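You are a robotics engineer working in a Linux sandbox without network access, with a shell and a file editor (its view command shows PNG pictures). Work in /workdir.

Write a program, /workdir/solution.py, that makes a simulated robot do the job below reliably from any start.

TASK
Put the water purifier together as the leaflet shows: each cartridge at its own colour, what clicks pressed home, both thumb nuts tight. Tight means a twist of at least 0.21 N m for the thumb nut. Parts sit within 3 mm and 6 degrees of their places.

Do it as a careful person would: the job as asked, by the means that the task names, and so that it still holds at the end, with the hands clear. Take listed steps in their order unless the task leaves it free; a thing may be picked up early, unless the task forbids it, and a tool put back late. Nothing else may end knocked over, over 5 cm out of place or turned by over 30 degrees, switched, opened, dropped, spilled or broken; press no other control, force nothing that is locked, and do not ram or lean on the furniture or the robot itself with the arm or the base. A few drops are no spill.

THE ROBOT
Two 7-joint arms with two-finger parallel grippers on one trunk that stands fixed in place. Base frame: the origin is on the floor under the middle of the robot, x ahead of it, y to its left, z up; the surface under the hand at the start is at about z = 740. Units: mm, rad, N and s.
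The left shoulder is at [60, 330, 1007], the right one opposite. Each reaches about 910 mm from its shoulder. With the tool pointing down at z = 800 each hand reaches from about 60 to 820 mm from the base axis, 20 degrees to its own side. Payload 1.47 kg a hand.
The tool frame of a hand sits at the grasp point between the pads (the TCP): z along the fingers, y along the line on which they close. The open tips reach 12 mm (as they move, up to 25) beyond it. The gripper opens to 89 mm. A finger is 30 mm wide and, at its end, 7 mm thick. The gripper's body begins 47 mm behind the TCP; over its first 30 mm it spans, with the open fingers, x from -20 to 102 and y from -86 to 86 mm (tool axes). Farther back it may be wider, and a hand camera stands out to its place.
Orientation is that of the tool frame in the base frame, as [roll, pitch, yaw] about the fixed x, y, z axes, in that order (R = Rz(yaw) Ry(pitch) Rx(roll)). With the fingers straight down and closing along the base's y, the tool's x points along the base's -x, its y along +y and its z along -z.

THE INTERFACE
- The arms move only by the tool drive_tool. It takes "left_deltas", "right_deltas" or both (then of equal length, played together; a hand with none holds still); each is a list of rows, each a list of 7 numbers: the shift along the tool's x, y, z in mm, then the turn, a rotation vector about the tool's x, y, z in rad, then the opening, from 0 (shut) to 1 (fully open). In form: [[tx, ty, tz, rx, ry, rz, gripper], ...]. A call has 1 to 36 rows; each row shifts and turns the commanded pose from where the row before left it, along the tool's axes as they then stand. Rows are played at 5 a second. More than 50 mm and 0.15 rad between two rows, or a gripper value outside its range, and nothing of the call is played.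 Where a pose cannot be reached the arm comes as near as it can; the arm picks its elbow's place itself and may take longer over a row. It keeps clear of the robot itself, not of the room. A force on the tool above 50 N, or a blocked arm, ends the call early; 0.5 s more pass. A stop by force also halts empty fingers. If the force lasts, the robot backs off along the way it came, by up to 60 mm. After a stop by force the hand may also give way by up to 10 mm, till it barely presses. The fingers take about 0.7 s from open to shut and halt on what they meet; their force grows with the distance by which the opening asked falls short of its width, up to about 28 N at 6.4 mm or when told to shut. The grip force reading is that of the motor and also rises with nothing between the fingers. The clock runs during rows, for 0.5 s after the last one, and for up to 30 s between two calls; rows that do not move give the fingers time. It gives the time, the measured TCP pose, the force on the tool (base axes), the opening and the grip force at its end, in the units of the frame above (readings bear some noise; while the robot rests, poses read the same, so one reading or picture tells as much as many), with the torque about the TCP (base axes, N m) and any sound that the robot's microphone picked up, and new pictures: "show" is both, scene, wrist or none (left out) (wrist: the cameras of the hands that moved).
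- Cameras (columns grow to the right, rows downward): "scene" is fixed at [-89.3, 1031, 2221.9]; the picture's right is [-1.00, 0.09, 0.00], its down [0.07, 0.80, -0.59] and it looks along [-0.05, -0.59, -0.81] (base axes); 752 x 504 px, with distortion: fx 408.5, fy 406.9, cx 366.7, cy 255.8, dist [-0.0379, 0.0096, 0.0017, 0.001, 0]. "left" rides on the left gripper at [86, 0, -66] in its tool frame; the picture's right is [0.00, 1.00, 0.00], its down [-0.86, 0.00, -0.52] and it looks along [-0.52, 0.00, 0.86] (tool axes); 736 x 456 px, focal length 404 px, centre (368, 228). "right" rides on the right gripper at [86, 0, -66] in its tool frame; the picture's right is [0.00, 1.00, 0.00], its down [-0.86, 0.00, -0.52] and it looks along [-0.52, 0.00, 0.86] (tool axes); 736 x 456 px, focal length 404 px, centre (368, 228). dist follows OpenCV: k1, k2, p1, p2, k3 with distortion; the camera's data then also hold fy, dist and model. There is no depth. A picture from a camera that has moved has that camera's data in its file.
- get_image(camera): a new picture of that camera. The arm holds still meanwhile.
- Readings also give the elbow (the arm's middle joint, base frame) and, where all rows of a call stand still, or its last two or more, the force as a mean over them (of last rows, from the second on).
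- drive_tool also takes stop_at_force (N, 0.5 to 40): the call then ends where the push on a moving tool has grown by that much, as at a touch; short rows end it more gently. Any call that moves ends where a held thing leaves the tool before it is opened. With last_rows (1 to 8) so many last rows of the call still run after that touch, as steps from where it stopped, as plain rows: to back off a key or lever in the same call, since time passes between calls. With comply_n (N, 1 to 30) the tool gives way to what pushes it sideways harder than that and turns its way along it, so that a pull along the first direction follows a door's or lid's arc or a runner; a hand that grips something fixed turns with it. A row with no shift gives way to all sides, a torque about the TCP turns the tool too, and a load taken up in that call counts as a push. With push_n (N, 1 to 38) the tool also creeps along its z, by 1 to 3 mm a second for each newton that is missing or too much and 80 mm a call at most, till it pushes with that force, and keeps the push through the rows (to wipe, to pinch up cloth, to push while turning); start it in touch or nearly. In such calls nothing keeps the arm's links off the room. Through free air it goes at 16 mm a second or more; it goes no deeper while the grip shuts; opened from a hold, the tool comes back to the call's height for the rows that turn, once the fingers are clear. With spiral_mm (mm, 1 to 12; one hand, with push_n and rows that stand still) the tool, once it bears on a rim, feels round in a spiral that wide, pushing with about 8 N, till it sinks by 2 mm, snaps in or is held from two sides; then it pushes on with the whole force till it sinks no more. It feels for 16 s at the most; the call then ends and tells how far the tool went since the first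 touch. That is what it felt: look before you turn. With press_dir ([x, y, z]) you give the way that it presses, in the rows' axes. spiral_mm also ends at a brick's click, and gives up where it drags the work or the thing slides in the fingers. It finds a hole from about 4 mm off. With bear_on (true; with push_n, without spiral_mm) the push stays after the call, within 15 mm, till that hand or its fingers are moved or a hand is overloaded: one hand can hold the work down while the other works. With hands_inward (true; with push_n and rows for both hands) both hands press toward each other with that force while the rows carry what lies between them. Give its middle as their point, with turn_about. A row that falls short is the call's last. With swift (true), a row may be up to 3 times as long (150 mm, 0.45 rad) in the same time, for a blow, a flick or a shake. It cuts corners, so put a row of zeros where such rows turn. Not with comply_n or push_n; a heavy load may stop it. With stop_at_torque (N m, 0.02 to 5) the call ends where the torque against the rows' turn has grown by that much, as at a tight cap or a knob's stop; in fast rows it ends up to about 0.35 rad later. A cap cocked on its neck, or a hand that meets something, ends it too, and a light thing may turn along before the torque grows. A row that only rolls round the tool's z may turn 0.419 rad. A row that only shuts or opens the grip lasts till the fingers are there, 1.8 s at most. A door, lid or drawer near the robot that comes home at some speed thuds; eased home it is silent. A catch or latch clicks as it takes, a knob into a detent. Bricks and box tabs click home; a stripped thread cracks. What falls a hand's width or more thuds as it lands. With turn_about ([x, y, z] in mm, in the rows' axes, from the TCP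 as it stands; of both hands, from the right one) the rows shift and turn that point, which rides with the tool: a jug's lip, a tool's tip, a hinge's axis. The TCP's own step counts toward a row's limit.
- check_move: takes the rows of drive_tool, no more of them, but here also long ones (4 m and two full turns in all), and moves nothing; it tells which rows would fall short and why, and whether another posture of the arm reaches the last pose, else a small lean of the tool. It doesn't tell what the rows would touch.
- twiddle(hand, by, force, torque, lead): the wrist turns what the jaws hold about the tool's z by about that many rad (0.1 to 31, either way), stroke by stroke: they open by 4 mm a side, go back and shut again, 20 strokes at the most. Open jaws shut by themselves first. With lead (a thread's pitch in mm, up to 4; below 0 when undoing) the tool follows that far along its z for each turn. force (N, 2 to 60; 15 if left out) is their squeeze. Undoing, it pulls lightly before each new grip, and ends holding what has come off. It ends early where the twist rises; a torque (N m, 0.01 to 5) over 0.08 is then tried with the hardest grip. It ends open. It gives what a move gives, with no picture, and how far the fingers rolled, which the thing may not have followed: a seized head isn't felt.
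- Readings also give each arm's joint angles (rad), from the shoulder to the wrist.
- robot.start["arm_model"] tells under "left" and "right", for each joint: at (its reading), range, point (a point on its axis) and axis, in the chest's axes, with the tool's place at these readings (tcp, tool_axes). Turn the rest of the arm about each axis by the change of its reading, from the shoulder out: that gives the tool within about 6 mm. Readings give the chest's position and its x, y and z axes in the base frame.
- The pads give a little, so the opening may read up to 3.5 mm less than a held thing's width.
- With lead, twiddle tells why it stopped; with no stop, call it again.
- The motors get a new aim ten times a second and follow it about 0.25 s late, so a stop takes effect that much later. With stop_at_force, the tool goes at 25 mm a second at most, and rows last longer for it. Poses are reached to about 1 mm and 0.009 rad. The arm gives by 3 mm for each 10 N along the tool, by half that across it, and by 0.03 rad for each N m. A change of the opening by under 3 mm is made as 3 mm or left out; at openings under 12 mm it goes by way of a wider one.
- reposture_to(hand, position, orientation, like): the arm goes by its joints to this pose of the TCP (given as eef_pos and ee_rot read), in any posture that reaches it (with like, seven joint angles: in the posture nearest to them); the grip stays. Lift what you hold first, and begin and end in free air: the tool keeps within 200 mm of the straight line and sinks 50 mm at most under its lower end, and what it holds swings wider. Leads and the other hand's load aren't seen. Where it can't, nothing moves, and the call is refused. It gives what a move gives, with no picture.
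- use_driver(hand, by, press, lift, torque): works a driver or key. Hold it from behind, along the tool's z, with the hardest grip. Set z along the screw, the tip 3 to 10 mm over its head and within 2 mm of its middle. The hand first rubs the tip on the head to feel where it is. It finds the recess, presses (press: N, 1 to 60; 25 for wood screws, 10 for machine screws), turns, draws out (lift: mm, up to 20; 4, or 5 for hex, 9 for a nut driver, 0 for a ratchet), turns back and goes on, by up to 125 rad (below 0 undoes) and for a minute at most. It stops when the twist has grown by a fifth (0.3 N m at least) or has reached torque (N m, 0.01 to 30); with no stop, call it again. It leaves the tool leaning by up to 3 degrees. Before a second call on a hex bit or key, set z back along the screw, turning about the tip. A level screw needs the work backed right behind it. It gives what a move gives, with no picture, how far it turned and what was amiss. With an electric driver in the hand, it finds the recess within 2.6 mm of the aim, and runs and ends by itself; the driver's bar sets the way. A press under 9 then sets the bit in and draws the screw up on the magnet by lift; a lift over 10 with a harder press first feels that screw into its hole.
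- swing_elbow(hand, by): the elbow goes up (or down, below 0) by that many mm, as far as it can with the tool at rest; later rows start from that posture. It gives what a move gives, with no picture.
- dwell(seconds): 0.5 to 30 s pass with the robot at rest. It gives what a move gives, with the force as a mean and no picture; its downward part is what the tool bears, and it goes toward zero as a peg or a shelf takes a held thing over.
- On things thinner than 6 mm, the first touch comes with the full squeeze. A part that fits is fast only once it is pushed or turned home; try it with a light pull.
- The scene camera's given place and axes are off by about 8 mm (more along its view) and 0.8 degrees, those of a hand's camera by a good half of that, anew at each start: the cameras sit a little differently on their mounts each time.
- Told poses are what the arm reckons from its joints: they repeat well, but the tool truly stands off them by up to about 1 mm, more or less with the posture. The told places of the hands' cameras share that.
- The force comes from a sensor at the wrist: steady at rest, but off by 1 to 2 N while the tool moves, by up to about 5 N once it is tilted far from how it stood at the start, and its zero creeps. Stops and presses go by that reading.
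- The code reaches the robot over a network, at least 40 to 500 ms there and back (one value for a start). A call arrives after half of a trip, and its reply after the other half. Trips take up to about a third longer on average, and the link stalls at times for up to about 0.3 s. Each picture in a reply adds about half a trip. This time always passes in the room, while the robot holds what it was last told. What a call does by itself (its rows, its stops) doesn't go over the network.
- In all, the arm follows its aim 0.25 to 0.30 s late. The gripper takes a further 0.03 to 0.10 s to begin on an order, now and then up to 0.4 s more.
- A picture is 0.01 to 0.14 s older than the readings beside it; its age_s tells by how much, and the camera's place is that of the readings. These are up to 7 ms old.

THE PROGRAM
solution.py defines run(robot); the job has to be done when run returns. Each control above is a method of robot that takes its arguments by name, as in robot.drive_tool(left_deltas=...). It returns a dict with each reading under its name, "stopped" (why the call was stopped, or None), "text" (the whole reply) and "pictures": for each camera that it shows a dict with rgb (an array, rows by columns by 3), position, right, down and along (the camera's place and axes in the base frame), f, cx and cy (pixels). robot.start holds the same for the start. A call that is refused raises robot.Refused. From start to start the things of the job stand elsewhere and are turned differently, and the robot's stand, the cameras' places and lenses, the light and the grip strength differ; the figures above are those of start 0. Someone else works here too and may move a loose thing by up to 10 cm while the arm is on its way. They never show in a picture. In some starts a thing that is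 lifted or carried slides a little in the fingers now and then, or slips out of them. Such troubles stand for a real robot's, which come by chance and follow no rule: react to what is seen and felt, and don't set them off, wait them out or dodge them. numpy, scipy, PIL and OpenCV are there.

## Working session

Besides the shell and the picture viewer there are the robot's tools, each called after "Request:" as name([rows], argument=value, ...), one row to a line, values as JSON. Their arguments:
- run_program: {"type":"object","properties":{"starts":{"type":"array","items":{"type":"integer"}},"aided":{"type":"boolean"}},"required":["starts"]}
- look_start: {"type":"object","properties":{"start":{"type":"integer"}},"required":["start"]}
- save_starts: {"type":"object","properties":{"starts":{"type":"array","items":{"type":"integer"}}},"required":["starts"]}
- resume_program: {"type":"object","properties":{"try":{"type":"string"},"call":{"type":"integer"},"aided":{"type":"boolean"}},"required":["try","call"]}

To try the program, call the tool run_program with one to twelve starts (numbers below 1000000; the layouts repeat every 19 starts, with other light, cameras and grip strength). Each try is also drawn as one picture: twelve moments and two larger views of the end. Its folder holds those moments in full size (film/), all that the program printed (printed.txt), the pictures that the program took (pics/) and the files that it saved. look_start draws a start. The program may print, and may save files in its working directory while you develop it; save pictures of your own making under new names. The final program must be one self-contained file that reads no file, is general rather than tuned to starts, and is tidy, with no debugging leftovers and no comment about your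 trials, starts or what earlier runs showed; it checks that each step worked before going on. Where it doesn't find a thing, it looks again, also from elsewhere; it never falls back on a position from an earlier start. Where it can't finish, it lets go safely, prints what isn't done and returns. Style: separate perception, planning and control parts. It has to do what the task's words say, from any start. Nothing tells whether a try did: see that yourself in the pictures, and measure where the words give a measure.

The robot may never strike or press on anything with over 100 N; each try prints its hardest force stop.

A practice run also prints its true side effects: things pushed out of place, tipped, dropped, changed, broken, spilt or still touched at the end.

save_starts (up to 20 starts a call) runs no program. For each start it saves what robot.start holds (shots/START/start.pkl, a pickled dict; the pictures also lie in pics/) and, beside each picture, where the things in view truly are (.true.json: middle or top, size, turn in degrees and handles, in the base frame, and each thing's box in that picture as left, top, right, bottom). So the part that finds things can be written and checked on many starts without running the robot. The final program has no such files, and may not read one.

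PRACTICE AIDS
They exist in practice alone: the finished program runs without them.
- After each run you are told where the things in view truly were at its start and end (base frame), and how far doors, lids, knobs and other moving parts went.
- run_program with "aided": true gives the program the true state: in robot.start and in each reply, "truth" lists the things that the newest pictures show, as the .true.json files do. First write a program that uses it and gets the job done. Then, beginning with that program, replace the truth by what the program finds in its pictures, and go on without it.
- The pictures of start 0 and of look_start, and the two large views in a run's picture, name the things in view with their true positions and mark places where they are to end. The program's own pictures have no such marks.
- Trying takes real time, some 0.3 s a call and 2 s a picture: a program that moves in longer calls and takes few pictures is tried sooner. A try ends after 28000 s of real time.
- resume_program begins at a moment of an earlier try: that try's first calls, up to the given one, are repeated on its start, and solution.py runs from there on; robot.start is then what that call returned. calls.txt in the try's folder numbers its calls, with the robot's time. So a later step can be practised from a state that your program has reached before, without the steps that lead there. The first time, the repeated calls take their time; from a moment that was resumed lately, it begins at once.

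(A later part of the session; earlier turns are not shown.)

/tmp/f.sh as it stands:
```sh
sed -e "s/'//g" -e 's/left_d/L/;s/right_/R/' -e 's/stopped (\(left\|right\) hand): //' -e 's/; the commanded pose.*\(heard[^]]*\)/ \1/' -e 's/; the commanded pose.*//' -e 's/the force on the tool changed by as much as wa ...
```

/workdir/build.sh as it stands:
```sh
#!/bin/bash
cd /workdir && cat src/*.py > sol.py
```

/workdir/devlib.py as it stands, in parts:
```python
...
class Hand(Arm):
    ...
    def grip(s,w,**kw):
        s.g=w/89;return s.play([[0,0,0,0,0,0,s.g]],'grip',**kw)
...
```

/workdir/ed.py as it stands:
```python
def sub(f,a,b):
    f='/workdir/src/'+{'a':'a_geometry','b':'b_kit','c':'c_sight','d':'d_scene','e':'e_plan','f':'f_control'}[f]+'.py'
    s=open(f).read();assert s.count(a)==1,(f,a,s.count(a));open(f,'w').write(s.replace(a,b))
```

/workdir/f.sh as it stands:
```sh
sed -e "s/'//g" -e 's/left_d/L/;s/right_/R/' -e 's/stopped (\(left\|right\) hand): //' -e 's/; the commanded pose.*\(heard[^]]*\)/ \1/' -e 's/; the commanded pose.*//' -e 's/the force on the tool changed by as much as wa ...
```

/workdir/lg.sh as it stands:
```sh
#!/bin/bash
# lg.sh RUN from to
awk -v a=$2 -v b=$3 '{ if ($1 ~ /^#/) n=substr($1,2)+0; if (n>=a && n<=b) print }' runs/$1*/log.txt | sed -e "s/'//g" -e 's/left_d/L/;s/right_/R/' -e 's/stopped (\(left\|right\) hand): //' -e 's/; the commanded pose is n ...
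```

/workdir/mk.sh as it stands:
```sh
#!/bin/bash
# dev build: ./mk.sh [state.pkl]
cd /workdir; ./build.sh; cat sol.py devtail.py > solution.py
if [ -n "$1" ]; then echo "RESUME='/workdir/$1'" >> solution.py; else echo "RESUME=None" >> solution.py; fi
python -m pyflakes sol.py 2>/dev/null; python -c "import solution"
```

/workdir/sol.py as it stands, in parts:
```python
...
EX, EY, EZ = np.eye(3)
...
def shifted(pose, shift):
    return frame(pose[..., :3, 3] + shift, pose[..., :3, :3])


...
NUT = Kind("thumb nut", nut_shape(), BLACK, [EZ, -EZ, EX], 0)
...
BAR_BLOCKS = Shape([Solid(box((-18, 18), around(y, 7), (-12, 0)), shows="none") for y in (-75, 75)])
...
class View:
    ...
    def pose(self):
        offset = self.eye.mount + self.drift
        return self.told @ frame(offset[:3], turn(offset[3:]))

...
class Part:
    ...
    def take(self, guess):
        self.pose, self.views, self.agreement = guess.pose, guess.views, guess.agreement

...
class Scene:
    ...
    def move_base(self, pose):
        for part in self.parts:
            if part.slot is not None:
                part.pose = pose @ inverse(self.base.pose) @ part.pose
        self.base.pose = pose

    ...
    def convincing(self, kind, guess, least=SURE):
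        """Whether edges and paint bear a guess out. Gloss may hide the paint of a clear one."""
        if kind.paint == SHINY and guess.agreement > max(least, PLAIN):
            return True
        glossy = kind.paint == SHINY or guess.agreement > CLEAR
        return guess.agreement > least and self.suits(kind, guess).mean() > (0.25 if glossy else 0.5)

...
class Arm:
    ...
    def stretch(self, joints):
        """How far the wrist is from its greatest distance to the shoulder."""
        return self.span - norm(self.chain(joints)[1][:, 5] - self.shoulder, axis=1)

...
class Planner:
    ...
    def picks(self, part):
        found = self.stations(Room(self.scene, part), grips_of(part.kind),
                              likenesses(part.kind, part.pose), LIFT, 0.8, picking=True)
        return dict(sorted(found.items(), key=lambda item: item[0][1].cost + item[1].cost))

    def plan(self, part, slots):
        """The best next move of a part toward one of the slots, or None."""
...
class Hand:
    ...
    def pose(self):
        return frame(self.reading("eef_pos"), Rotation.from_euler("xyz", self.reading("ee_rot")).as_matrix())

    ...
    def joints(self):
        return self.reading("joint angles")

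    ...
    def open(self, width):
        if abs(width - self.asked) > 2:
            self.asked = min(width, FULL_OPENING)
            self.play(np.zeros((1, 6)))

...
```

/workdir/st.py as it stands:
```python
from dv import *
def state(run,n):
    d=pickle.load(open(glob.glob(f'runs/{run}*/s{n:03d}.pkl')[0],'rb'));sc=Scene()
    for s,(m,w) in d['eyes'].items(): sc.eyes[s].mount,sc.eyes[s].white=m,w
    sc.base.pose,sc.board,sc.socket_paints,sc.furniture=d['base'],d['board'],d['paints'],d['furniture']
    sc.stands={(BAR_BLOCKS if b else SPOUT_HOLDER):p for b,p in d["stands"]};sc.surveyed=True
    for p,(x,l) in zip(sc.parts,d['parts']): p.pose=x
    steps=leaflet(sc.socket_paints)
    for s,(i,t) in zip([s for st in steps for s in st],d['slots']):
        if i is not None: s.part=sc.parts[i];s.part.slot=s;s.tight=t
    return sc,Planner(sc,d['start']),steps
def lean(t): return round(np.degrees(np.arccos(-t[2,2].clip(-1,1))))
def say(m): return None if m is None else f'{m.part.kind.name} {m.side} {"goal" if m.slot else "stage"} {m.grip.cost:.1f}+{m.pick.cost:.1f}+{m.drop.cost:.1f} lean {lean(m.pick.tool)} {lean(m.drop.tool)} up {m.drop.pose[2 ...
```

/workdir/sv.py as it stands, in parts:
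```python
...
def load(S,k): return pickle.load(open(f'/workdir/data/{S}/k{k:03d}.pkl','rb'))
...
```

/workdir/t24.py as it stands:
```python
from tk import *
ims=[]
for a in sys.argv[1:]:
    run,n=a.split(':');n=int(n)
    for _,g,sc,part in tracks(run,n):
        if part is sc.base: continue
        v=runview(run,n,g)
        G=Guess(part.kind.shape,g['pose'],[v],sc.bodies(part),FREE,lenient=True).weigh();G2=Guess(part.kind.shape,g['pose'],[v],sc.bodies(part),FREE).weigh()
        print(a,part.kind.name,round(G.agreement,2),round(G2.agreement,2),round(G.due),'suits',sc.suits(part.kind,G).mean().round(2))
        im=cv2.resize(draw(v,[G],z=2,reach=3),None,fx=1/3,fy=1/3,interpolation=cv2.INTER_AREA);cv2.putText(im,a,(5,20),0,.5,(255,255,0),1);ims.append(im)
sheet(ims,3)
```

View /workdir/runs/031_start56/film.png

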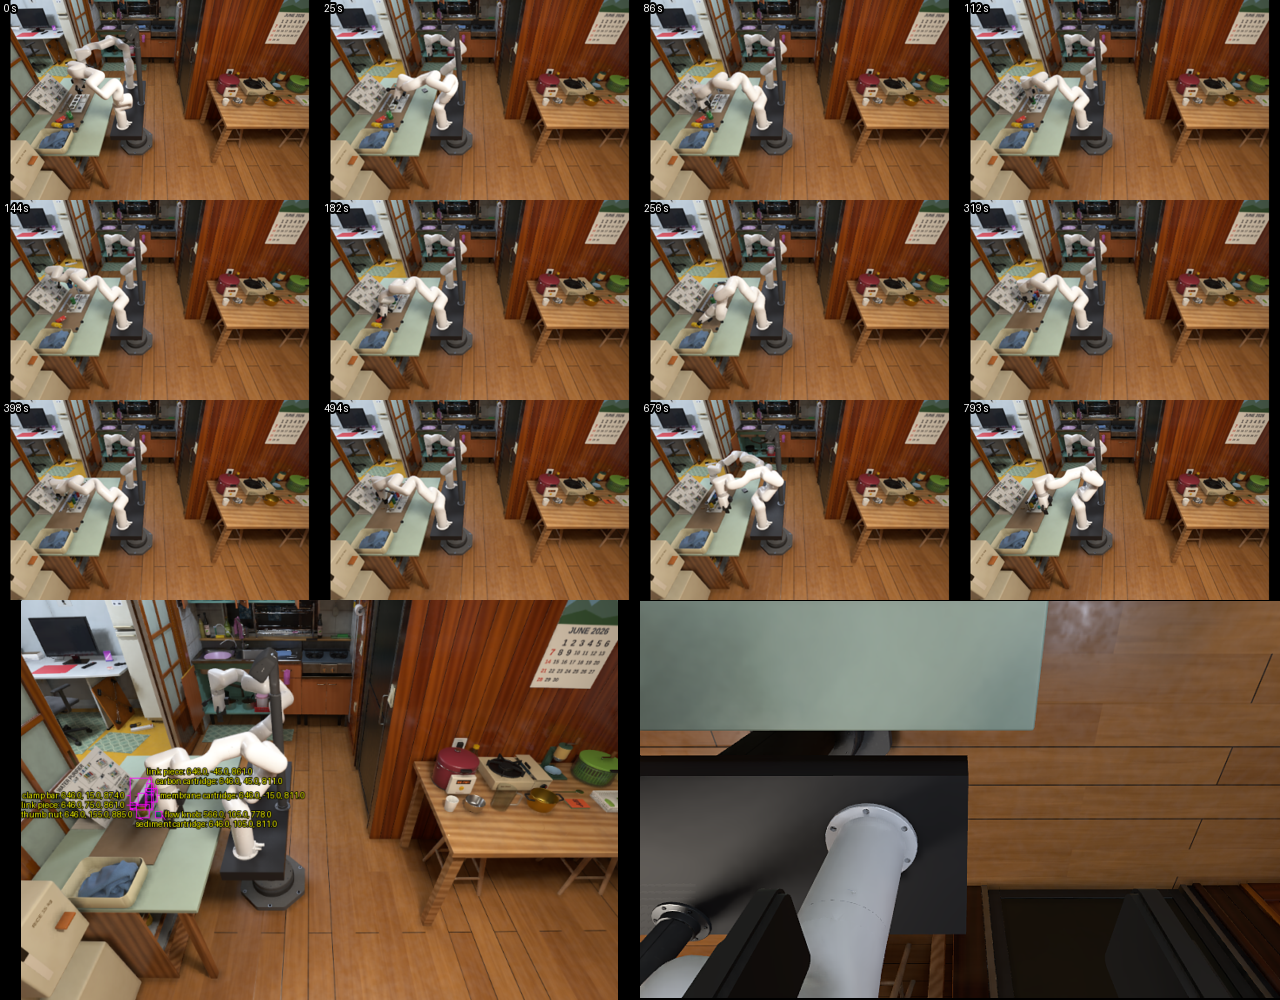

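```bash
cd /workdir && cat > t35.py <<'E'
from st import *
sc,pl,steps=state('031_start52',275);bar=sc.parts[5];print(bar.centre,bar.pose[2,:3],sc.board[2,3],pl.arms['left'].span,pl.arms['left'].pivots.round())
p0=bar.pose.copy()
for d in [(0,0,0),(0,0,1),(0,0,2),(-2,0,0),(-4,0,0),(2,0,1),(0,0,-1),(4,0,1)]:
    bar.pose=shifted(p0,d);P=pl.picks(bar)
    print(d,len(P),[(k[0],round(k[1].cost,1),round(s.cost,1),lean(s.tool),pl.arms[k[0]].stretch(s.joints[None]).round()) for k,s in list(P.items())[:3]],say(pl.plan(bar,steps[2])))
E
OMP_NUM_THREADS=1 python t35.py; ./lg.sh 031_start52 280 299 400 | grep -v route | bash f.sh 170
```

```text
 #280 t598.4 drive {L: 1x[0,0,0,0,0,0,1],show: wrist} -> [706.1,49.1,933.8] F [-0.7,1.2,0.6] Tz -0.12 w 88.8
 find bar True [804.64 14.9 766.4 ] up [0. 0. 1.] agree 0.93 cpu 0.5
MOVE bar left goal cost 3+8+7.5 lean 60 59 from [804.64 14.9 766.4 ] to [695.68 12.9 872.21]
 #281 t600.8 drive {L: 1x[0,0,0,0,0,0,0.38]} -> [706.1,49.1,933.8] F [-0.8,1.4,0.8] Tz -0.12 w 33.6
 #282 t602.6 drive {L: 5x[17.41,0.22,-23.84,0,0,0,0.38]} -> [669.9,61.6,1074.8] F [-1.1,1.8,0] Tz -0.16 w 33.6
 #283 t606 repos {positi: [784.54,109.97,949.42],like: [0.05,0.94,0,0.99,1.12,1.2,-2.13]} -> [784.6,109.4,949.3] F [-1,1.4,0.3] Tz 0.1 w 33.6 q [0.05,0.94,0,0.99,1.12,1.2
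 #284 t612.4 drive {L: 8x[-11.18,4.01,13.18,0,0,0,0.38],stop_a: 10} -> [792.7,66.7,814.4] F [-1.1,1,1] Tz 0.13 w 33.6
 #285 t613.2 drive {L: 1x[0,0,0,0,0,0,0.38],show: wrist} -> [792.7,67.1,814.3] F [-1.3,1,1] Tz 0.15 w 33.6
 track bar agree 0.99 due 997 shift [ 0.38 -0.46 -0.37] turn [-0.17 0.99 -0.15] at [805.02 14.44 766.04]
 #286 t616.6 drive {L: 13x[-0.03,-0.09,3.89,-0,0,-0,0.38],stop_a: 6} -> [800.7,24.3,788.7] F [-0.9,1.2,0.9] Tz 0.11 w 33.6
 #287 t617.7 drive {L: 1x[0,0,0,0,0,0,0]} -> [800.6,24.3,788.5] F [-0.8,1.4,0.9] Tz 0.12 w 26.4
 #288 t619.4 drive {L: 5x[4.09,-1.38,-2.52,0,0,0,0],stop_a: 7} -> [801.2,23.8,813.5] F [-1.1,1.5,-0.5] Tz 0.11 w 26.4
 #289 t620.2 drive {L: 1x[0,0,0,0,0,0,0],show: wrist} -> [801.3,23.7,813.5] F [-1.2,1.4,-0.4] Tz 0.12 w 26.4
 track bar agree 0.94 due 888 shift [-2.34 -1.82 4.19] turn [-1.33 0.22 -2.18] at [808.3 11.25 787.64]
 #290 t622 drive {L: 3x[22.11,-7.59,-13.15,0,0,0,0]} -> [802.2,23.1,894.8] F [-1,1.4,-1] Tz 0.1 w 26.4
 #291 t623.7 repos {positi: [690.97,24.95,965.38],like: [0.2,0.62,0.02,1.47,1.19,1.04,-2.11]} -> [690.8,25.2,965.5] F [-1.2,1.2,-0.5] Tz 0.14 w 26.4 q [0.18,0.61,0.05,1.4
 #292 t625.4 drive {L: 2x[-10.41,2.38,6.5,0,0,0,0],stop_a: 10} -> [691.1,24.6,940.5] F [-1.1,1.1,-0.5] Tz 0.14 w 26.4
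 #293 t626.3 drive {L: 1x[0,0,0,0,0,0,0],show: wrist} -> [691,24.4,940.2] F [-1.2,1,-0.5] Tz 0.15 w 26.4
 track bar agree 0.97 due 974 shift [-0.11 0.01 1.13] turn [-0.61 0.05 -0.9 ] at [695.9 11.06 913. ]
 track base agree 0.99 due 1450 shift [ 0.25 -0.23 0.09] turn [-0.02 -0.03 -0.02] at [659.38 12.55 824.15]
 #294 t627.5 drive {L: 2x[-4.01,1.14,2.11,0.01,-0,0.01,0]} -> [690,25.5,930.5] F [-0.8,1.7,-0.5] Tz 0.09 w 26.4
 #295 t631.4 drive {L: 16x[-1.63,0.41,1.02,0,0,0,0],stop_a: 5,comply: 3} -> [690.9,25.1,900.4] F [-1,0.9,-0.1] Tz 0.12 w 26.4
 #296 t632.8 drive {L: 6x[-1.61,0.41,1,0,0,0,0],stop_a: 6,comply: 3} -> [691.4,25,899.9] F [-1.4,1.3,1.3] Tz 0.13 w 26.4 q ["stopped in row 5: FORCE
 #297 t633.9 drive {L: 1x[0,0,0,0,0,0,0.41]} -> [691.4,25,899.9] F [-1,1,0.7] Tz 0.12 w 36.8
 #298 t635.4 drive {L: 4x[0,0,-12.5,0,0,0,0.41]} -> [685.5,68.2,925] F [-1,1,0.9] Tz 0.13 w 36.8
 #299 t636.2 drive {L: 1x[0,0,0,0,0,0,0.41],show: wrist} -> [685.5,67.8,924.8] F [-1.2,0.9,0.8] Tz 0.15 w 36.8
 track base agree 0.99 due 1608 shift [-0.07 0.17 0.21] turn [-0.03 -0.09 0.01] at [659.31 12.71 824.36]
 track bar agree 0.96 due 910 shift [-0.4 -0.14 2.48] turn [ 1.48 -0.19 0.56] at [695.36 12.74 878.07]
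CHECK bar clicked False fitted True
MOVE thumb nut left goal cost 0+0+0.6 lean 0 0 from [483.31 274.18 747.86] to [696.1 152.89 877.38]Traceback (most recent call last):
  File "/workdir/t35.py", line 2, in <module>
    sc,pl,steps=state('031_start52',275);bar=sc.parts[5];print(bar.centre,bar.pose[2,:3],sc.board[2,3],pl.arms['left'].span,pl.arms['left'].pivots.round())
                                                               ^^^^^^^^^^
  File "/workdir/sol.py", line 715, in centre
    return place(self.pose, self.kind.shape.centre)
  File "/workdir/sol.py", line 60, in place
    return pose[..., :3, :3] @ points + pose[..., :3, 3]
           ~~~~^^^^^^^^^^^^^
TypeError: 'NoneType' object is not subscriptable
```

```bash
cd /workdir && ./lg.sh 031_start52 106 182 400 | grep -v route | bash f.sh 150
```

```text
 #106 t236.3 drive {L: 1x[0,0,0,0,0,0,0.62],show: wrist} -> [664.1,-44,860.4] F [-0.5,0.2,0] Tz 0.02 w 55.6
 track base agree 0.92 due 3119 shift [-0.26 0.65 0.25] turn [ 0.05 -0.05 0.15] at [660.92 14.04 824.36]
 track red cartridge agree 0.94 due 935 shift [ 0.99 -1.02 0.55] turn [ 0.09 -0.65 -0.08] at [698.37 -77.01 813.04]
CHECK red cartridge clicked True fitted True
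MOVE yellow cartridge left stage cost 4+12.6+8.9 lean 35 58 from [733.27 400.34 772.17] to [380. -40. 747.19]
 #107 t239 drive {L: 6x[7.28,-2.71,-26.79,-0,0,0,0.62]} -> [546.6,50,934.9] F [-0.3,-0.3,-0.2] Tz 0.05 w 55.6
 #108 t241.1 repos {positi: [695.33,390.97,870.23],like: [-0.33,0.42,0.26,2.06,0.31,0.08,2.14]} -> [695.4,391.2,870.4] F [-0.2,0,0] Tz 0.01 w 55.6 q [
 #109 t243.8 drive {L: 3x[-0,0,16.67,0,0,0,0.62],stop_a: 10} -> [723.8,387.8,829.8] F [-0.2,-0.2,0.3] Tz 0.03 w 55.6
 #110 t245.1 drive {L: 1x[0,0,0,0,0,0,0.73]} -> [723.8,387.8,829.8] F [0,0.1,-0.1] Tz 0 w 64.8
 #111 t245.9 drive {L: 1x[0,0,0,0,0,0,0.73],show: wrist} -> [723.8,387.8,829.7] F [-0.1,-0.2,-0.1] Tz 0.03 w 64.8
 track yellow cartridge agree 0.98 due 1876 shift [3.57 1.9 0.5 ] turn [0. 0.1 0.48] at [736.84 402.24 772.67]
 #112 t247.1 drive {L: 1x[-1.86,3.43,6.62,-0,0,-0.01,0.73]} -> [730.5,389.4,826] F [-0.4,0.1,-0.4] Tz -0.01 w 64.8
 #113 t249 drive {L: 12x[0,0,3.75,-0,-0,0,0.73],stop_a: 6} -> [739.3,388.8,816.3] F [-0.3,-0.5,1.4] Tz 0.06 w 64.8 q ["stopped in row 6: FORCE
Setback: a finger met something on its way to the yellow cartridge
 #114 t250.5 drive {L: 4x[0,0,-12.5,0,0,0,0.73]} -> [709.6,391,855.9] F [-0.3,-0.3,-0.4] Tz 0.03 w 64.8
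MOVE blue cartridge left stage cost 4+15.4+8.9 lean 32 58 from [626.92 397.34 772.15] to [380. -40. 747.19]
 #115 t252 drive {L: 2x[0.57,-1.05,-24.72,0,-0,-0,0.73]} -> [679.5,392.7,894.2] F [0,-0.3,-0.2] Tz 0.03 w 64.8
 #116 t255.3 repos {positi: [605.4,394.73,856.73],like: [-0.12,0.93,0,0.96,-0,1.81,-0]} -> [604.9,394.6,857.5] F [-0.2,-0.1,0.2] Tz 0.01 w 64.8 q [-0.
 #117 t257.6 drive {L: 2x[16.94,-0.07,4.37,0,0,0,0.73],stop_a: 10} -> [628.9,397.7,833.4] F [-2.2,0.4,3.6] Tz 0.13 w 65.2
 #118 t258.4 drive {L: 1x[0,0,0,0,0,0,0.73],show: wrist} -> [629,397.7,833.3] F [-1.8,0.6,3.5] Tz 0.12 w 65.2
 track blue cartridge agree 0.96 due 1870 shift [-1.1 -0.6 1.14] turn [ 0.11 -0.17 -0.26] at [625.82 396.74 773.29]
 #119 t259.9 drive {L: 13x[-0.01,0.05,3.94,0,0,0,0.73],stop_a: 6} -> [629.1,397.4,833.4] F [-0.2,-0.1,2.2] Tz 0.03 w 64.8 q ["stopped in row 3: FORCE
Setback: a finger met something on its way to the blue cartridge
 #120 t260.8 drive {L: 4x[0,0,-12.5,0,0,0,0.73]} -> [632.7,398,839.2] F [-0.1,0.2,-0.2] Tz 0.03 w 64.8 q [left hand out of reach,approached as far as 
MOVE yellow cartridge left stage cost 4+15.8+8.9 lean 35 58 from [736.84 402.24 772.67] to [380. -40. 747.19]
 #121 t262.1 drive {L: 1x[0,0,0,0,0,0,0.67]} -> [632.4,398.3,839.8] F [0.1,0.3,0.3] Tz 0.03 w 59.6
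 #122 t264.1 drive {L: 2x[-17.09,-0.08,-4.59,0,-0,-0,0.67]} -> [609.3,395.4,865.6] F [0.1,0,-0.1] Tz 0.01 w 59.6
 #123 t267.6 repos {positi: [710.53,391.4,904.4],like: [-0.26,0.39,0.18,1.98,0.28,0.18,2.21]} -> [711.3,390.9,904.2] F [-0.4,0.3,-0.2] Tz -0.02 w 59.6
 #124 t271.3 drive {L: 4x[6.4,-3.24,17.74,0,0,0,0.67],stop_a: 10} -> [728.1,390.1,830.1] F [-0.7,0.1,-0.2] Tz 0 w 59.6
 #125 t272.1 drive {L: 1x[0,0,0,0,0,0,0.67],show: wrist} -> [728,390.1,830.4] F [-0.9,0.1,-0.2] Tz -0.01 w 59.6
 track yellow cartridge agree 0.99 due 1909 shift [ 0.56 0.71 -0.27] turn [-0.21 0.1 0.44] at [737.4 402.95 772.4 ]
 #126 t274.4 drive {L: 13x[0,0.08,3.89,-0,0,-0,0.67],stop_a: 6} -> [739.3,389.3,816.1] F [-1,-0.1,1.5] Tz 0.04 w 59.6 q ["stopped in row 7: FORCE
Setback: a finger met something on its way to the yellow cartridge
 #127 t275.8 drive {L: 4x[0,0,-12.5,0,0,0,0.67]} -> [710.2,391.3,856] F [-0.7,0,-0.1] Tz 0.01 w 59.6
MOVE blue cartridge left stage cost 4+15.4+8.9 lean 35 58 from [625.82 396.74 773.29] to [380. -40. 747.19]
 #128 t277.5 drive {L: 2x[0.72,-0.69,-24.5,0,-0,-0,0.67]} -> [680.6,393.8,895.5] F [-0.2,0,0] Tz 0 w 59.6
 #129 t280.6 repos {positi: [606.33,373.34,855.05],like: [-0,0.95,0,0.94,-0.17,1.83,0.19]} -> [607.4,373.7,854.5] F [0,0.4,-0.1] Tz 0.05 w 59.6 q [-0,
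 #130 t283.5 drive {L: 2x[16.92,0.39,4.34,0,0,0,0.67],stop_a: 10} -> [629.3,381.1,830.3] F [0,0.1,0.1] Tz 0.02 w 60
 #131 t284.3 drive {L: 1x[0,0,0,0,0,0,0.73]} -> [629.5,382.1,830.4] F [-0.3,0.1,0.1] Tz 0 w 64.8
 #132 t285.2 drive {L: 1x[0,0,0,0,0,0,0.73],show: wrist} -> [629.5,382,830.4] F [-0.1,0.1,0.3] Tz 0.01 w 64.8
 track blue cartridge agree 0.92 due 1926 shift [ 0.11 0.42 -0.3 ] turn [ 0.09 0.07 -0.02] at [625.93 397.16 772.99]
 #133 t288.6 drive {L: 13x[0.03,-0.02,3.86,0,-0,-0,0.73],stop_a: 6} -> [601.9,389.8,789.2] F [0.4,-0.3,1.3] Tz -0.04 w 64.8
 #134 t290.6 drive {L: 1x[0,0,0,0,0,0,0]} -> [601.8,390,789] F [0,0.2,0.8] Tz 0.02 w 45.6
 #135 t292.3 drive {L: 5x[-2.56,-1.3,-4.1,0,0,0,0],stop_a: 7} -> [601.5,389.9,814.1] F [-0.3,0.9,-1.2] Tz 0.07 w 45.6
 #136 t293.2 drive {L: 1x[0,0,0,0,0,0,0],show: wrist} -> [601.5,389.9,813.9] F [-0.2,0.4,-1.5] Tz 0.04 w 45.6
 track blue cartridge agree 0.92 due 3097 shift [0.45 0.37 0.11] turn [-0.57 -0.27 0.03] at [625.67 397.02 797.63]
Setback: the blue cartridge is not in the hand as it should be
 #137 t294.9 drive {L: 5x[-2.68,-1.26,-3.97,0,0,0,0],stop_a: 12} -> [600.1,389.3,839] F [-0.2,0.4,-1.3] Tz 0.03 w 45.6
 #138 t296.2 drive {L: 2x[-25.33,-3.99,-1.21,-0,-0,-0,0]} -> [558.6,384.8,868.6] F [0,0.2,-1.4] Tz 0.01 w 45.6
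 #139 reposture_to REFUSED it found no way there; nothing moved
 #140 t303.5 drive {L: 33x[6.41,-6.21,8.74,0,0.02,0.09,0]} -> [394.6,-33.1,812.4] F [-0.2,0.4,-1.3] Tz 0.07 w 45.6
 #141 t307.7 drive {L: 21x[-2.53,0.03,1.6,-0,0,-0,0],stop_a: 5} -> [394.2,-33.2,766.6] F [-0.4,0.7,0.5] Tz 0.06 w 45.6 q ["stopped in row 18: FORCE
 #142 t309 drive {L: 1x[0,0,0,0,0,0,0.62]} -> [394.1,-33.2,766.7] F [-0.5,0.4,0.4] Tz 0.09 w 55.2
 #143 t310.5 drive {L: 4x[0.03,0.01,-12.49,0,0,0,0.62]} -> [433.6,-16.8,793] F [-0.4,0.2,0.1] Tz 0.07 w 55.2
 #144 t313.6 repos {positi: [280,450,1080],like: [-0.5,-0.78,-0,2.36,0,1.56,-0.5]} -> [279.6,449.8,1079.7] F [-0.1,0.2,0.1] Tz 0.01 w 55.2 q [-0.48,-0
 #145 t316.7 repos {positi: [339.57,-39.6,959],like: [1,-0.4,-0.01,2.58,-0.68,0.76,1.44]} -> [339.2,-39.4,958.5] F [0.2,-1.5,0.9] Tz 0.12 w 88.8 q [0.
 #146 t317.6 drive {R: 1x[0,0,0,0,0,0,1],show: wrist} -> [339.4,-39.6,958.9] F [0.3,-1.4,0.8] Tz 0.12 w 88.8
 #147 t319.6 repos {positi: [378.94,-88.02,956.99],like: [0.69,-0.16,-0,2.24,-0.09,1.14,2.3]} -> [378.9,-88.6,957.4] F [0.4,0,0.2] Tz 0.01 w 88.8 q [0
 #148 t320.4 drive {R: 1x[0,0,0,0,0,0,1],show: wrist} -> [378.6,-88.4,957.3] F [0.5,-0.1,0.3] Tz 0 w 88.8
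 find blue cartridge True [378.59 -40.04 790.58] up [-0. -0. 1.] agree 0.98 cpu 0.1
MOVE blue cartridge right goal cost 0+0+0.1 lean 10 10 from [378.59 -40.04 790.58] to [697.34 -16.02 762.05]
 #149 t322.7 drive {R: 1x[0,0,0,0,0,0,0.73]} -> [378.6,-88.4,957.3] F [0.4,-0.1,0.3] Tz 0.01 w 64.8
 #150 t328.9 repos {positi: [386.31,-41.14,870.82],like: [0.68,0.1,-0.01,2.2,0.15,0.97,-2.43]} -> [386.6,-41.2,870.6] F [0,0.4,0.1] Tz 0.02 w 64.8 q [
 #151 t329.8 drive {R: 1x[0,0,0,0,0,0,0.73],show: wrist} -> [386.5,-41.2,870.6] F [0.2,0.5,0.1] Tz 0.02 w 64.8
 track blue cartridge agree 0.98 due 1270 shift [-0.02 0.2 0.71] turn [-0.15 0.01 0.64] at [378.58 -39.84 791.29]
 #152 t333.2 drive {R: 13x[0.01,0.04,3.79,0,-0,-0,0.73],stop_a: 6} -> [377.8,-39.8,821.8] F [0.1,0.4,0.3] Tz 0.03 w 64.8
 #153 t335.1 drive {R: 1x[0,0,0,0,0,0,0]} -> [377.9,-39.7,822] F [0.3,0.4,0.1] Tz 0.03 w 46
 #154 t336.7 drive {R: 5x[0.86,-0.01,-4.92,0,0,0,0],stop_a: 7} -> [377.7,-40.3,846.9] F [0.2,0.3,-1.5] Tz 0.02 w 46
 #155 t337.6 drive {R: 1x[0,0,0,0,0,0,0],show: wrist} -> [377.6,-40.3,846.6] F [0.2,0.3,-1.4] Tz 0.02 w 46
 track blue cartridge agree 0.97 due 1539 shift [-0.78 0.26 -0.03] turn [-0.04 -0.13 -0.17] at [378.43 -41.28 815.64]
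 #156 t338.7 drive {R: 1x[4.54,1.45,-25.1,-0,0,-0,0]} -> [378,-39,872.5] F [0,0.6,-1.4] Tz 0.02 w 46
 #157 t341.5 repos {positi: [697.92,-14.68,955.27],like: [0.43,0.82,0,0.91,0.11,1.26,-0.64]} -> [698.4,-14.7,955.1] F [0.1,-0.2,-1] Tz 0.01 w 46 q [0.
 #158 t345.4 drive {R: 4x[-3.49,0.03,19.69,0,0,0,0],stop_a: 10} -> [698.2,-14.3,875.5] F [0.2,-0.1,-1.1] Tz 0.02 w 46
 #159 t346.2 drive {R: 1x[0,0,0,0,0,0,0],show: wrist} -> [698.3,-14.5,875.3] F [0.2,-0.1,-1.2] Tz 0.02 w 46
 track blue cartridge agree 0.96 due 1549 shift [-0.06 0.01 0.02] turn [-0.01 0.02 -0.1 ] at [697.19 -16.24 844.17]
 track base agree 0.98 due 1731 shift [-1.88 -0.11 -0.17] turn [-0.06 -0.03 0.01] at [659.05 13.93 824.2 ]
 #160 t347.6 drive {R: 3x[-0.9,-0.52,3.25,-0,-0,-0,0]} -> [695.7,-14,864.9] F [0.3,0.1,-0.9] Tz 0.03 w 46
 #161 t350.1 drive {R: 13x[-0.33,0,1.89,0,0,0,0],stop_a: 5,comply: 3} -> [695.9,-14.2,854.9] F [0.5,0,0.2] Tz 0.02 w 46 q ["stopped in row 9: FORCE
 #162 t355.2 drive {R: 29x[-0.35,0,1.92,0,0,0,0],stop_a: 30,comply: 3} -> [696.7,-13.5,843.2] F [-2.6,-1.6,1.5] Tz 0.01 w 46 q [heard: snap,"stopped i
 #163 t357.1 drive {R: 1x[0,0,0,0,0,0,0.63]} -> [696.6,-13.5,843.2] F [0.2,0,0.4] Tz 0.01 w 56
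 #164 t358.6 drive {R: 4x[-0,0,-12.5,0,0,0,0.63]} -> [692.8,-21,891.8] F [0.2,0.1,0.2] Tz 0.01 w 56
 #165 t359.4 drive {R: 1x[0,0,0,0,0,0,0.63],show: wrist} -> [693,-21,891.9] F [0.2,0.1,0.2] Tz 0.02 w 56
 track base agree 0.99 due 2380 shift [-0.35 -0.04 -0.2 ] turn [ 0.05 -0.02 -0.02] at [658.7 13.89 824. ]
 track blue cartridge agree 0.98 due 1122 shift [0.35 0.68 0.56] turn [-0.86 0.63 0.1 ] at [695.52 -15.46 812.68]
CHECK blue cartridge clicked True fitted True
DRAG yellow cartridge left cost -0.8 lean 0 from [737.4 402.95 772.4 ] by [-22.96 -55.43 0. ]
 #166 t361.4 drive {L: 1x[0,0,0,0,0,0,0]} -> [279.9,449.7,1079.8] F [-0.4,0.9,0.5] Tz 0 w 0
 #167 t362.6 drive {R: 1x[0.99,0.15,-24.22,-0,0,-0,0.63]} -> [691,-24.5,915.9] F [0.1,-0.3,0.7] Tz 0.02 w 56
 #168 t365.3 repos {positi: [280,-450,1080],like: [-0.5,-0.78,0,2.36,0,1.56,-0.5]} -> [279.7,-450.1,1080] F [0.2,0.3,0.5] Tz 0.01 w 56 q [-0.49,-0.78,
 #169 t369.6 repos {positi: [742.19,400.45,894.66],like: [-0.1,0.88,-0,0.95,0,1.31,2.52]} -> [742.3,399.9,894.9] F [-0.2,0.5,0.7] Tz -0.01 w 0 q [-0.0
 #170 t371.3 drive {L: 2x[0,0,12.5,0,0,0,0],stop_a: 10} -> [742.3,400.7,869.6] F [0,0.5,0.4] Tz 0 w 0
 #171 t372.1 drive {L: 1x[0,0,0,0,0,0,0],show: wrist} -> [742.3,400.7,869.9] F [-0.2,0.5,0.6] Tz 0.01 w 0
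 track yellow cartridge agree 0.98 due 1102 shift [-0.62 -0.85 -0.4 ] turn [ 0.23 -0.05 -0.04] at [736.78 402.09 772. ]
 #172 t374.6 drive {L: 5x[-0,-0.28,8.08,-0,0,0,0],stop_a: 5} -> [741.4,398.3,829.3] F [-0.8,0.7,0.6] Tz 0 w 0
 #173 t376.6 drive {L: 9x[-0,-0,2,0,-0,0,0],stop_a: 3} -> [741.4,399,820] F [-0.4,0.7,0.5] Tz 0.01 w 0 q ["stopped in row 7: FORCE
 #174 t377.5 drive {L: 1x[-0.01,-0.02,3,0,0,0,0]} -> [741.6,399.4,820] F [-2.3,0.6,4.5] Tz 0 w 0
 #175 t381.4 drive {L: 16x[-0.5,-3.72,-0.02,0,0,0,0],stop_a: 9} -> [719,344,817.1] F [-0.7,1,0.2] Tz -0.01 w 0
 #176 t382.9 drive {L: 4x[-0.07,0.16,-12.52,0,0,0,0]} -> [718.7,344,866.7] F [-0.4,0.7,0.2] Tz 0 w 0
 #177 t384.4 drive {L: 1x[0,0,0,0,0,0,1]} -> [719,344.1,866.8] F [-0.8,0.7,1.1] Tz 0 w 88.8
 #178 t388.4 repos {positi: [674.88,346.68,959],like: [-0.03,0.19,0,2.06,0.04,0.35,-0.06]} -> [674.9,346.9,958.2] F [-0.4,1.7,0.7] Tz -0.11 w 88.8 q [
 #179 t389.2 drive {L: 1x[0,0,0,0,0,0,1],show: wrist} -> [675,346.6,958.4] F [-0.8,0.8,0.5] Tz -0.06 w 88.8
 #180 t392 repos {positi: [714.25,298.27,956.99],like: [0.01,0.69,0,1.1,0.11,1.36,-1.58]} -> [714.4,298,956.9] F [-0.9,0.6,0.5] Tz 0.01 w 88.8 q [0.01
 #181 t392.9 drive {L: 1x[0,0,0,0,0,0,1],show: wrist} -> [714.2,297.9,956.9] F [-0.7,1,0.6] Tz 0.01 w 88.8
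 find yellow cartridge True [730.69 386.68 772.13] up [ 1. 0.04 -0. ] agree 0.84 cpu 0.4
MOVE yellow cartridge left stage cost 4+6.6+8.9 lean 35 58 from [730.69 386.68 772.13] to [380. -40. 747.19]
 #182 t394.9 drive {L: 1x[0,0,0,0,0,0,0.61]} -> [714.2,297.9,956.9] F [-0.9,0.8,0.7] Tz 0.01 w 54.8
```

```bash
cd /workdir && export OMP_NUM_THREADS=1; ./lg.sh 031_start53 362 375 400 | grep -v route | bash f.sh 150; python t24.py 031_start52:136 031_start53:374; python tk.py 031_start52 136 p; cp v/a.png v/b.png; python tk.py 031_start53 374 p; python -c "
import cv2,numpy as np
a,b=cv2.imread('v/b.png'),cv2.imread('v/a.png');cv2.imwrite('v/a.png',cv2.resize(np.vstack([a,b]),None,fx=.8,fy=.8,interpolation=cv2.INTER_AREA))"
```

```text
 #362 t721.2 drive {R: 1x[0,0,0,0,0,0,0.95],show: wrist} -> [615.7,71.7,839.8] F [0.1,0,-0.5] Tz 0.04 w 85.1
 track base agree 0.90 due 3421 shift [-0.02 -0.03 -0.1 ] turn [0.09 0.04 0.04] at [658.18 116.28 824.4 ]
 track grid agree 0.98 due 2638 shift [0.15 0.88 0.9 ] turn [0.18 0.23 0.26] at [614.86 72.23 772.06]
CHECK grid clicked False fitted True
MOVE knob right goal cost 0+0.1+4.1 lean 12 20 from [ 737.59 -281.61 760.09] to [614.73 206.36 768.21]
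 #363 t725.6 drive {R: 1x[0,0,0,0,0,0,0.56]} -> [615.7,71.7,839.8] F [0.1,0,-0.4] Tz 0.04 w 49.2
 #364 t728.9 drive {R: 7x[10.28,-7.6,-22.74,-0,0,-0,0.56]} -> [543.5,19.3,999.2] F [0.3,-0.3,0.2] Tz 0.04 w 49.2
 #365 t734.2 repos {positi: [735.83,-275.24,830.05],like: [0.15,0.85,-0,1.2,-0.23,1.08,1.55]} -> [735.7,-275.1,829.3] F [0.1,-0.3,-0.5] Tz 0.02 w 49.2
 #366 t735 drive {R: 1x[0,0,0,0,0,0,0.56],show: wrist} -> [735.7,-275,829.5] F [0.1,-0.2,-0.2] Tz 0.02 w 49.2
 track knob agree 0.81 due 258 shift [ 0.07 -0.11 0.27] turn [-0.7 -0.36 -0.2 ] at [ 737.65 -281.72 760.35]
 #367 t738.5 drive {R: 13x[-0.05,0.01,3.82,0,0,0,0.56],stop_a: 6} -> [738.9,-285.7,781.5] F [0.3,-0.2,0.1] Tz 0.01 w 49.2
 #368 t739.5 drive {R: 1x[0,0,0,0,0,0,0]} -> [738.9,-285.5,781.6] F [0.2,-0.2,0.1] Tz 0.02 w 32
 #369 t741.1 drive {R: 5x[1.1,-0.01,-4.88,0,0,0,0],stop_a: 7} -> [738.1,-285.4,806.4] F [0.2,-0.2,-0.3] Tz 0.01 w 32
 #370 t741.9 drive {R: 1x[0,0,0,0,0,0,0],show: wrist} -> [738.1,-285.5,806.2] F [0.2,-0.2,-0.3] Tz 0.01 w 32
 track knob agree 0.83 due 303 shift [ 0.47 0.3 -0.98] turn [-0.15 2.75 -0.08] at [ 736.74 -281.46 786.21]
 #371 t744.6 drive {R: 6x[5.85,-0.03,-25.96,0,-0,-0,0]} -> [737.3,-285,965.2] F [0.3,0,-0.6] Tz 0.01 w 32
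 #372 t746.8 repos {positi: [616.43,207.59,945.64],like: [0.79,1.1,0.01,0.51,-0.09,1.25,0.28]} -> [615.8,208.3,944.9] F [-0.1,0,-0.7] Tz 0.05 w 32 q [
 #373 t752.2 drive {R: 6x[-5.95,0.08,19.09,0,0,0,0],stop_a: 10} -> [616.2,207.7,825.4] F [0.2,0.1,-0.1] Tz 0.06 w 32
 #374 t753 drive {R: 1x[0,0,0,0,0,0,0],show: wrist} -> [616.1,207.7,825.3] F [0.2,0.1,-0.2] Tz 0.06 w 32
 track knob agree 0.73 due 304 shift [ 0.56 0.18 -0.25] turn [ 0.14 1.24 -0. ] at [614.54 206.45 805.43]
Setback: the knob is not in the hand as it should be
 #375 t755 drive {R: 5x[1.42,-0.07,-4.73,-0,-0,0,0],stop_a: 12} -> [615.3,207.7,850] F [-0.1,-0.1,-0.1] Tz 0.06 w 32
031_start52:136 blue cartridge 0.92 0.79 3097 suits 0.18
031_start53:374 knob 0.73 0.49 304 suits 0.45
```

View /workdir/v/a.png

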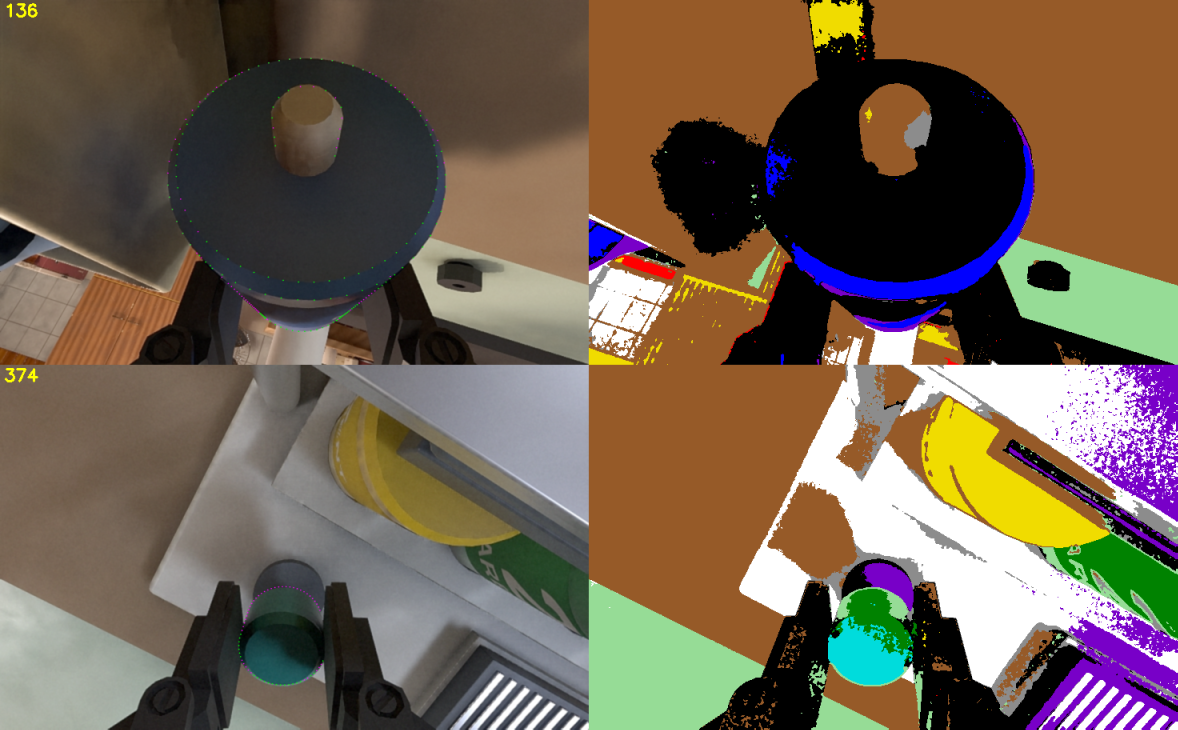

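```bash
cd /workdir && cat > e2.py <<'E'
from ed import sub
sub('d','''        if self.convincing(part.kind, guess, 0.4):
            part.take(guess)''','''        if self.recognised(part.kind, guess):
            part.take(guess)''')
sub('d','''    def on_studs(self, pose):''','''    def recognised(self, kind, guess):
        """Whether a part is made out where it has just been held or put."""
        return guess.agreement > 0.65 or self.convincing(kind, guess, 0.4)

    def on_studs(self, pose):''')
sub('f','if not scene.convincing(part.kind, guess, 0.4):','if not scene.recognised(part.kind, guess):')
sub('f','if not scene.convincing(NUT, guess, 0.4):','if not scene.recognised(NUT, guess):')
E
python e2.py; ./build.sh; cat > t35.py <<'E'
from st import *
s0,_,_=state('031_start52',256)
sc,pl,steps=state('031_start52',275);bar=sc.parts[5];bar.pose=s0.parts[5].pose;print(bar.centre,bar.pose[2,:3],sc.board[2,3],pl.arms['left'].span,pl.arms['left'].pivots.round().tolist())
p0=bar.pose.copy()
for d in [(0,0,0),(0,0,1),(0,0,2),(-2,0,0),(-4,0,0),(2,0,1),(0,0,-1),(4,0,1),(0,-15,0)]:
    bar.pose=shifted(p0,d);P=pl.picks(bar)
    print(d,len(P),[(k[0],round(k[1].cost,1),round(float(s.cost),1),lean(s.tool),int(pl.arms[k[0]].stretch(s.joints[None])[0])) for k,s in list(P.items())[:3]],say(pl.plan(bar,steps[2])))
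E
OMP_NUM_THREADS=1 python t35.py
```

```text
[804.71  13.64 764.14] [-0.  0.  1.] 749.1910144975918 648.8428871093672 [[60.0, 330.0, 1007.0], [60.0, 330.0, 1007.0], [47.0, 492.0, 1251.0], [89.0, 467.0, 1270.0], [363.0, 252.0, 1319.0], [363.0, 252.0, 1319.0], [417.0, 200.0, 1222.0]]
(0, 0, 0) 0 [] None
(0, 0, 1) 0 [] None
(0, 0, 2) 0 [] None
(-2, 0, 0) 0 [] None
(-4, 0, 0) 2 [('left', np.float64(4.7), 5.8, 46, 0), ('left', np.float64(4.7), 5.8, 46, 0)] bar left goal 4.7+5.8+2.9 lean 46 45 up 1.0 to [696.  13. 872.]
(2, 0, 1) 14 [('right', np.float64(6.0), 5.2, 47, 4), ('right', np.float64(6.0), 5.2, 47, 4), ('right', np.float64(6.0), 5.2, 47, 4)] bar right goal 6.0+5.2+2.9 lean 47 45 up 1.0 to [696.  13. 872.]
(0, 0, -1) 0 [] None
(4, 0, 1) 68 [('left', np.float64(3.0), 3.2, 36, 10), ('left', np.float64(3.0), 3.2, 36, 10), ('left', np.float64(3.0), 3.2, 36, 10)] bar left goal 3.0+3.2+1.2 lean 36 33 up 1.0 to [696.  13. 872.]
(0, -15, 0) 22 [('right', np.float64(6.0), 3.1, 36, 10), ('right', np.float64(6.0), 3.1, 36, 10), ('right', np.float64(6.0), 3.1, 36, 10)] bar right goal 6.0+3.1+1.2 lean 36 33 up 1.0 to [696.  13. 872.]
```

```bash
cd /workdir && cat > e2.py <<'E'
from ed import sub
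sub('e','''        return [(EX, 26.2, -EZ, (0, 0, 3), past, cost) for past, cost in ((9.5, 0), (1.2, 3), (0.3, 5))]
''','''        return [(EX, 26.2, -EZ, (0, y, 3), past, cost + abs(y) / 8)
                for past, cost in ((9.5, 0), (1.2, 3), (0.3, 5)) for y in (0, -20, 20, -40, 40)]
''')
E
python e2.py; ./build.sh; cat > t35.py <<'E'
from st import *
s0,_,_=state('031_start52',256)
sc,pl,steps=state('031_start52',275);bar=sc.parts[5];bar.pose=s0.parts[5].pose
p0=bar.pose.copy();b0=sc.base.pose.copy();st0=sc.stands[BAR_BLOCKS].copy()
for d,db in [((0,0,0),(0,0,0)),((0,0,-1),(0,0,0)),((-4,0,0),(0,0,0)),((4,0,0),(0,0,0)),((0,0,0),(5,0,0)),((0,0,0),(10,0,0)),((0,-14,0),(0,-14,0)),((0,-14,0),(5,-14,0)),((5,-14,-1),(5,-14,0)),((10,-14,-1),(0,-14,0)),((0,-50,0),(0,-50,0)),((0,100,0),(0,100,0))]:
    bar.pose=shifted(p0,d);sc.move_base(shifted(b0,db));sc.stands[BAR_BLOCKS]=shifted(st0,d);t=time.time();P=pl.picks(bar);m=pl.plan(bar,steps[2])
    print(d,db,len(P),say(m),m and (m.grip.pose[1,3].round(),int(pl.arms[m.side].stretch(m.pick.joints[None])[0])),round(time.time()-t,1))
E
OMP_NUM_THREADS=1 python t35.py
```

```text
(0, 0, 0) (0, 0, 0) 92 bar left goal 6.7+3.5+1.7 lean 33 33 up 1.0 to [696.  13. 872.] (np.float64(-42.0), 2) 2.5
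(0, 0, -1) (0, 0, 0) 80 bar left goal 6.7+3.6+1.7 lean 33 33 up 1.0 to [696.  13. 872.] (np.float64(42.0), 2) 2.2
(-4, 0, 0) (0, 0, 0) 90 bar left goal 4.2+4.4+1.7 lean 33 33 up 1.0 to [696.  13. 872.] (np.float64(-22.0), 1) 2.3
(4, 0, 0) (0, 0, 0) 258 bar left goal 3.0+3.2+1.2 lean 36 33 up 1.0 to [696.  13. 872.] (np.float64(2.0), 10) 2.3
(0, 0, 0) (5, 0, 0) 32 bar left goal 6.7+4.8+1.7 lean 33 33 up 1.0 to [701.  13. 872.] (np.float64(-42.0), 2) 2.0
(0, 0, 0) (10, 0, 0) 0 None None 1.6
(0, -14, 0) (0, -14, 0) 94 bar left goal 6.7+4.0+1.7 lean 33 33 up 1.0 to [696.  -1. 872.] (np.float64(-42.0), 0) 2.1
(0, -14, 0) (5, -14, 0) 46 bar right goal 6.7+5.2+1.7 lean 33 32 up 1.0 to [701.  -1. 872.] (np.float64(-42.0), 0) 2.0
(5, -14, -1) (5, -14, 0) 50 bar left goal 8.0+4.1+4.0 lean 48 46 up 1.0 to [701.  -1. 872.] (np.float64(-46.0), 11) 2.0
(10, -14, -1) (0, -14, 0) 262 bar right goal 3.0+3.8+1.2 lean 36 33 up 1.0 to [696.  -1. 872.] (np.float64(2.0), 1) 2.4
(0, -50, 0) (0, -50, 0) 112 bar right goal 1.7+4.7+2.8 lean 46 45 up 1.0 to [696. -37. 872.] (np.float64(-6.0), 0) 2.1
(0, 100, 0) (0, 100, 0) 264 bar left goal 1.7+2.1+0.4 lean 22 21 up 1.0 to [696. 113. 872.] (np.float64(1.0), 9) 2.1
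```

```bash
cd /workdir && cat > t36.py <<'E'
from st import *
sc,pl,steps=state('031_start52',26);bar=sc.parts[5]
P=pl.picks(bar)
for k,s in list(P.items())[:40:2]: print(k[0],round(k[1].cost,1),round(float(s.cost),1),lean(s.tool),k[1].pose[1,3].round(),int(pl.arms[k[0]].stretch(s.joints[None])[0]))
E
OMP_NUM_THREADS=1 python t36.py; grep -h "out of reach\|fell short" runs/029*/log.txt runs/03*/log.txt | bash f.sh 220 | head -20; python - <<'E'
import json,glob
for S in range(19,38):
    d=json.load(open(glob.glob(f'/workdir/shots/{S}/pics/*scene.true.json')[0]))
    print(S%19,[t['centre'] for t in (d if isinstance(d,list) else d.get('things',d)) if 'bar' in t['name']],end='; ')
E
```

```text
left 3.0 1.6 36 2.0 13
left 3.0 1.6 36 2.0 13
left 4.2 0.4 31 1.0 30
left 4.2 0.4 31 1.0 30
left 4.2 0.5 26 1.0 22
left 4.2 0.5 26 -1.0 22
right 4.2 0.8 31 -1.0 20
right 4.2 0.8 31 -1.0 20
left 3.0 2.1 26 -1.0 8
left 3.0 2.1 26 1.0 8
left 3.0 2.7 48 -6.0 11
right 3.0 2.8 36 2.0 6
right 3.0 2.8 36 -2.0 5
right 4.2 1.7 26 -1.0 10
right 4.2 1.7 26 -1.0 10
left 4.2 1.8 39 2.0 31
left 4.2 1.8 39 -2.0 31
right 4.2 2.0 39 -2.0 23
right 4.2 2.0 39 -2.0 23
left 4.2 2.1 24 0.0 8
 #116 t267.1 drive {R: 24x[0.29,0,-0.01,0.01,-0,0.12,0]} -> [643.8,-182.2,852.1] F [0.6,-7,2.7] Tz 0.41 w 45.2 q [right hand out of reach,approached as far as the arm can: row 14 (row 14: joint 7 at its end (1 is at the 
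 #117 t269.7 drive {R: 31x[-0,0,1.99,0,0,0,0],stop_a: 34,comply: 3} -> [646,-180,849.3] F [-2.7,-2.2,22.4] Tz -0.04 w 45.2 q [right hand out of reach,approached as far as the arm can: row 9 (row 9: joint 7 at its end (1 
Setback: the left hand fell short by 15 mm
 #78 t224.1 drive {L: 25x[-0.29,-0.04,0.05,0.02,0,0.12,0]} -> [646.2,-6.1,848.4] F [-0.7,-2.3,1.2] Tz -0.07 w 46.1 q [left hand out of reach,approached as far as the arm can: row 13 (row 13: joint 7 at its end (1 is at t
 #79 t227.4 drive {L: 29x[0.34,0,1.93,0,0,0,0],stop_a: 34,comply: 3} -> [646.4,-5.8,842.5] F [-4.5,2.2,21.1] Tz -0.05 w 46.1 q [left hand out of reach,approached as far as the arm can: row 12 (row 12: joint 7 at its end 
 #83 t238.2 drive {L: 4x[0,0,-12.5,0,0,0,0.63]} -> [644.5,1.4,910.8] F [0,0.1,-0.3] Tz -0.01 w 55.9 q [left hand out of reach,approached as far as the arm can: row 1 (row 1: the arm is stretched; short by 13 mm and 0 rad
Setback: the right hand fell short by 31 mm
Setback: the right hand fell short by 31 mm
Setback: the right hand fell short by 31 mm
Setback: the right hand fell short by 31 mm
Setback: the right hand fell short by 31 mm
Setback: the right hand fell short by 31 mm
Setback: the right hand fell short by 31 mm
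Setback: the right hand fell short by 31 mm
Setback: the right hand fell short by 31 mm
Setback: the right hand fell short by 31 mm
Setback: the right hand fell short by 31 mm
Setback: the right hand fell short by 31 mm
Setback: the right hand fell short by 31 mm
Setback: the right hand fell short by 30 mm
0 [[755.0, -85.0, 764.0]]; 1 [[755.0, -35.0, 764.0]]; 2 [[755.0, -85.0, 764.0]]; 3 [[755.0, -35.0, 764.0]]; 4 [[805.0, -35.0, 764.0]]; 5 [[755.0, -85.0, 764.0]]; 6 [[755.0, 65.0, 764.0]]; 7 [[755.0, -85.0, 764.0]]; 8 [[805.0, 15.0, 764.0]]; 9 [[755.0, 15.0, 764.0]]; 10 [[755.0, 15.0, 764.0]]; 11 [[755.0, -35.0, 764.0]]; 12 [[755.0, 15.0, 764.0]]; 13 [[755.0, 115.0, 764.0]]; 14 [[805.0, 15.0, 764.0]]; 15 [[805.0, 115.0, 764.0]]; 16 [[755.0, 15.0, 764.0]]; 17 [[755.0, -85.0, 764.0]]; 18 [[755.0, 15.0, 764.0]]; 
```

```bash
cd /workdir && ./mk.sh runs/031_start52/s256.pkl
```

```text
(no output)
```

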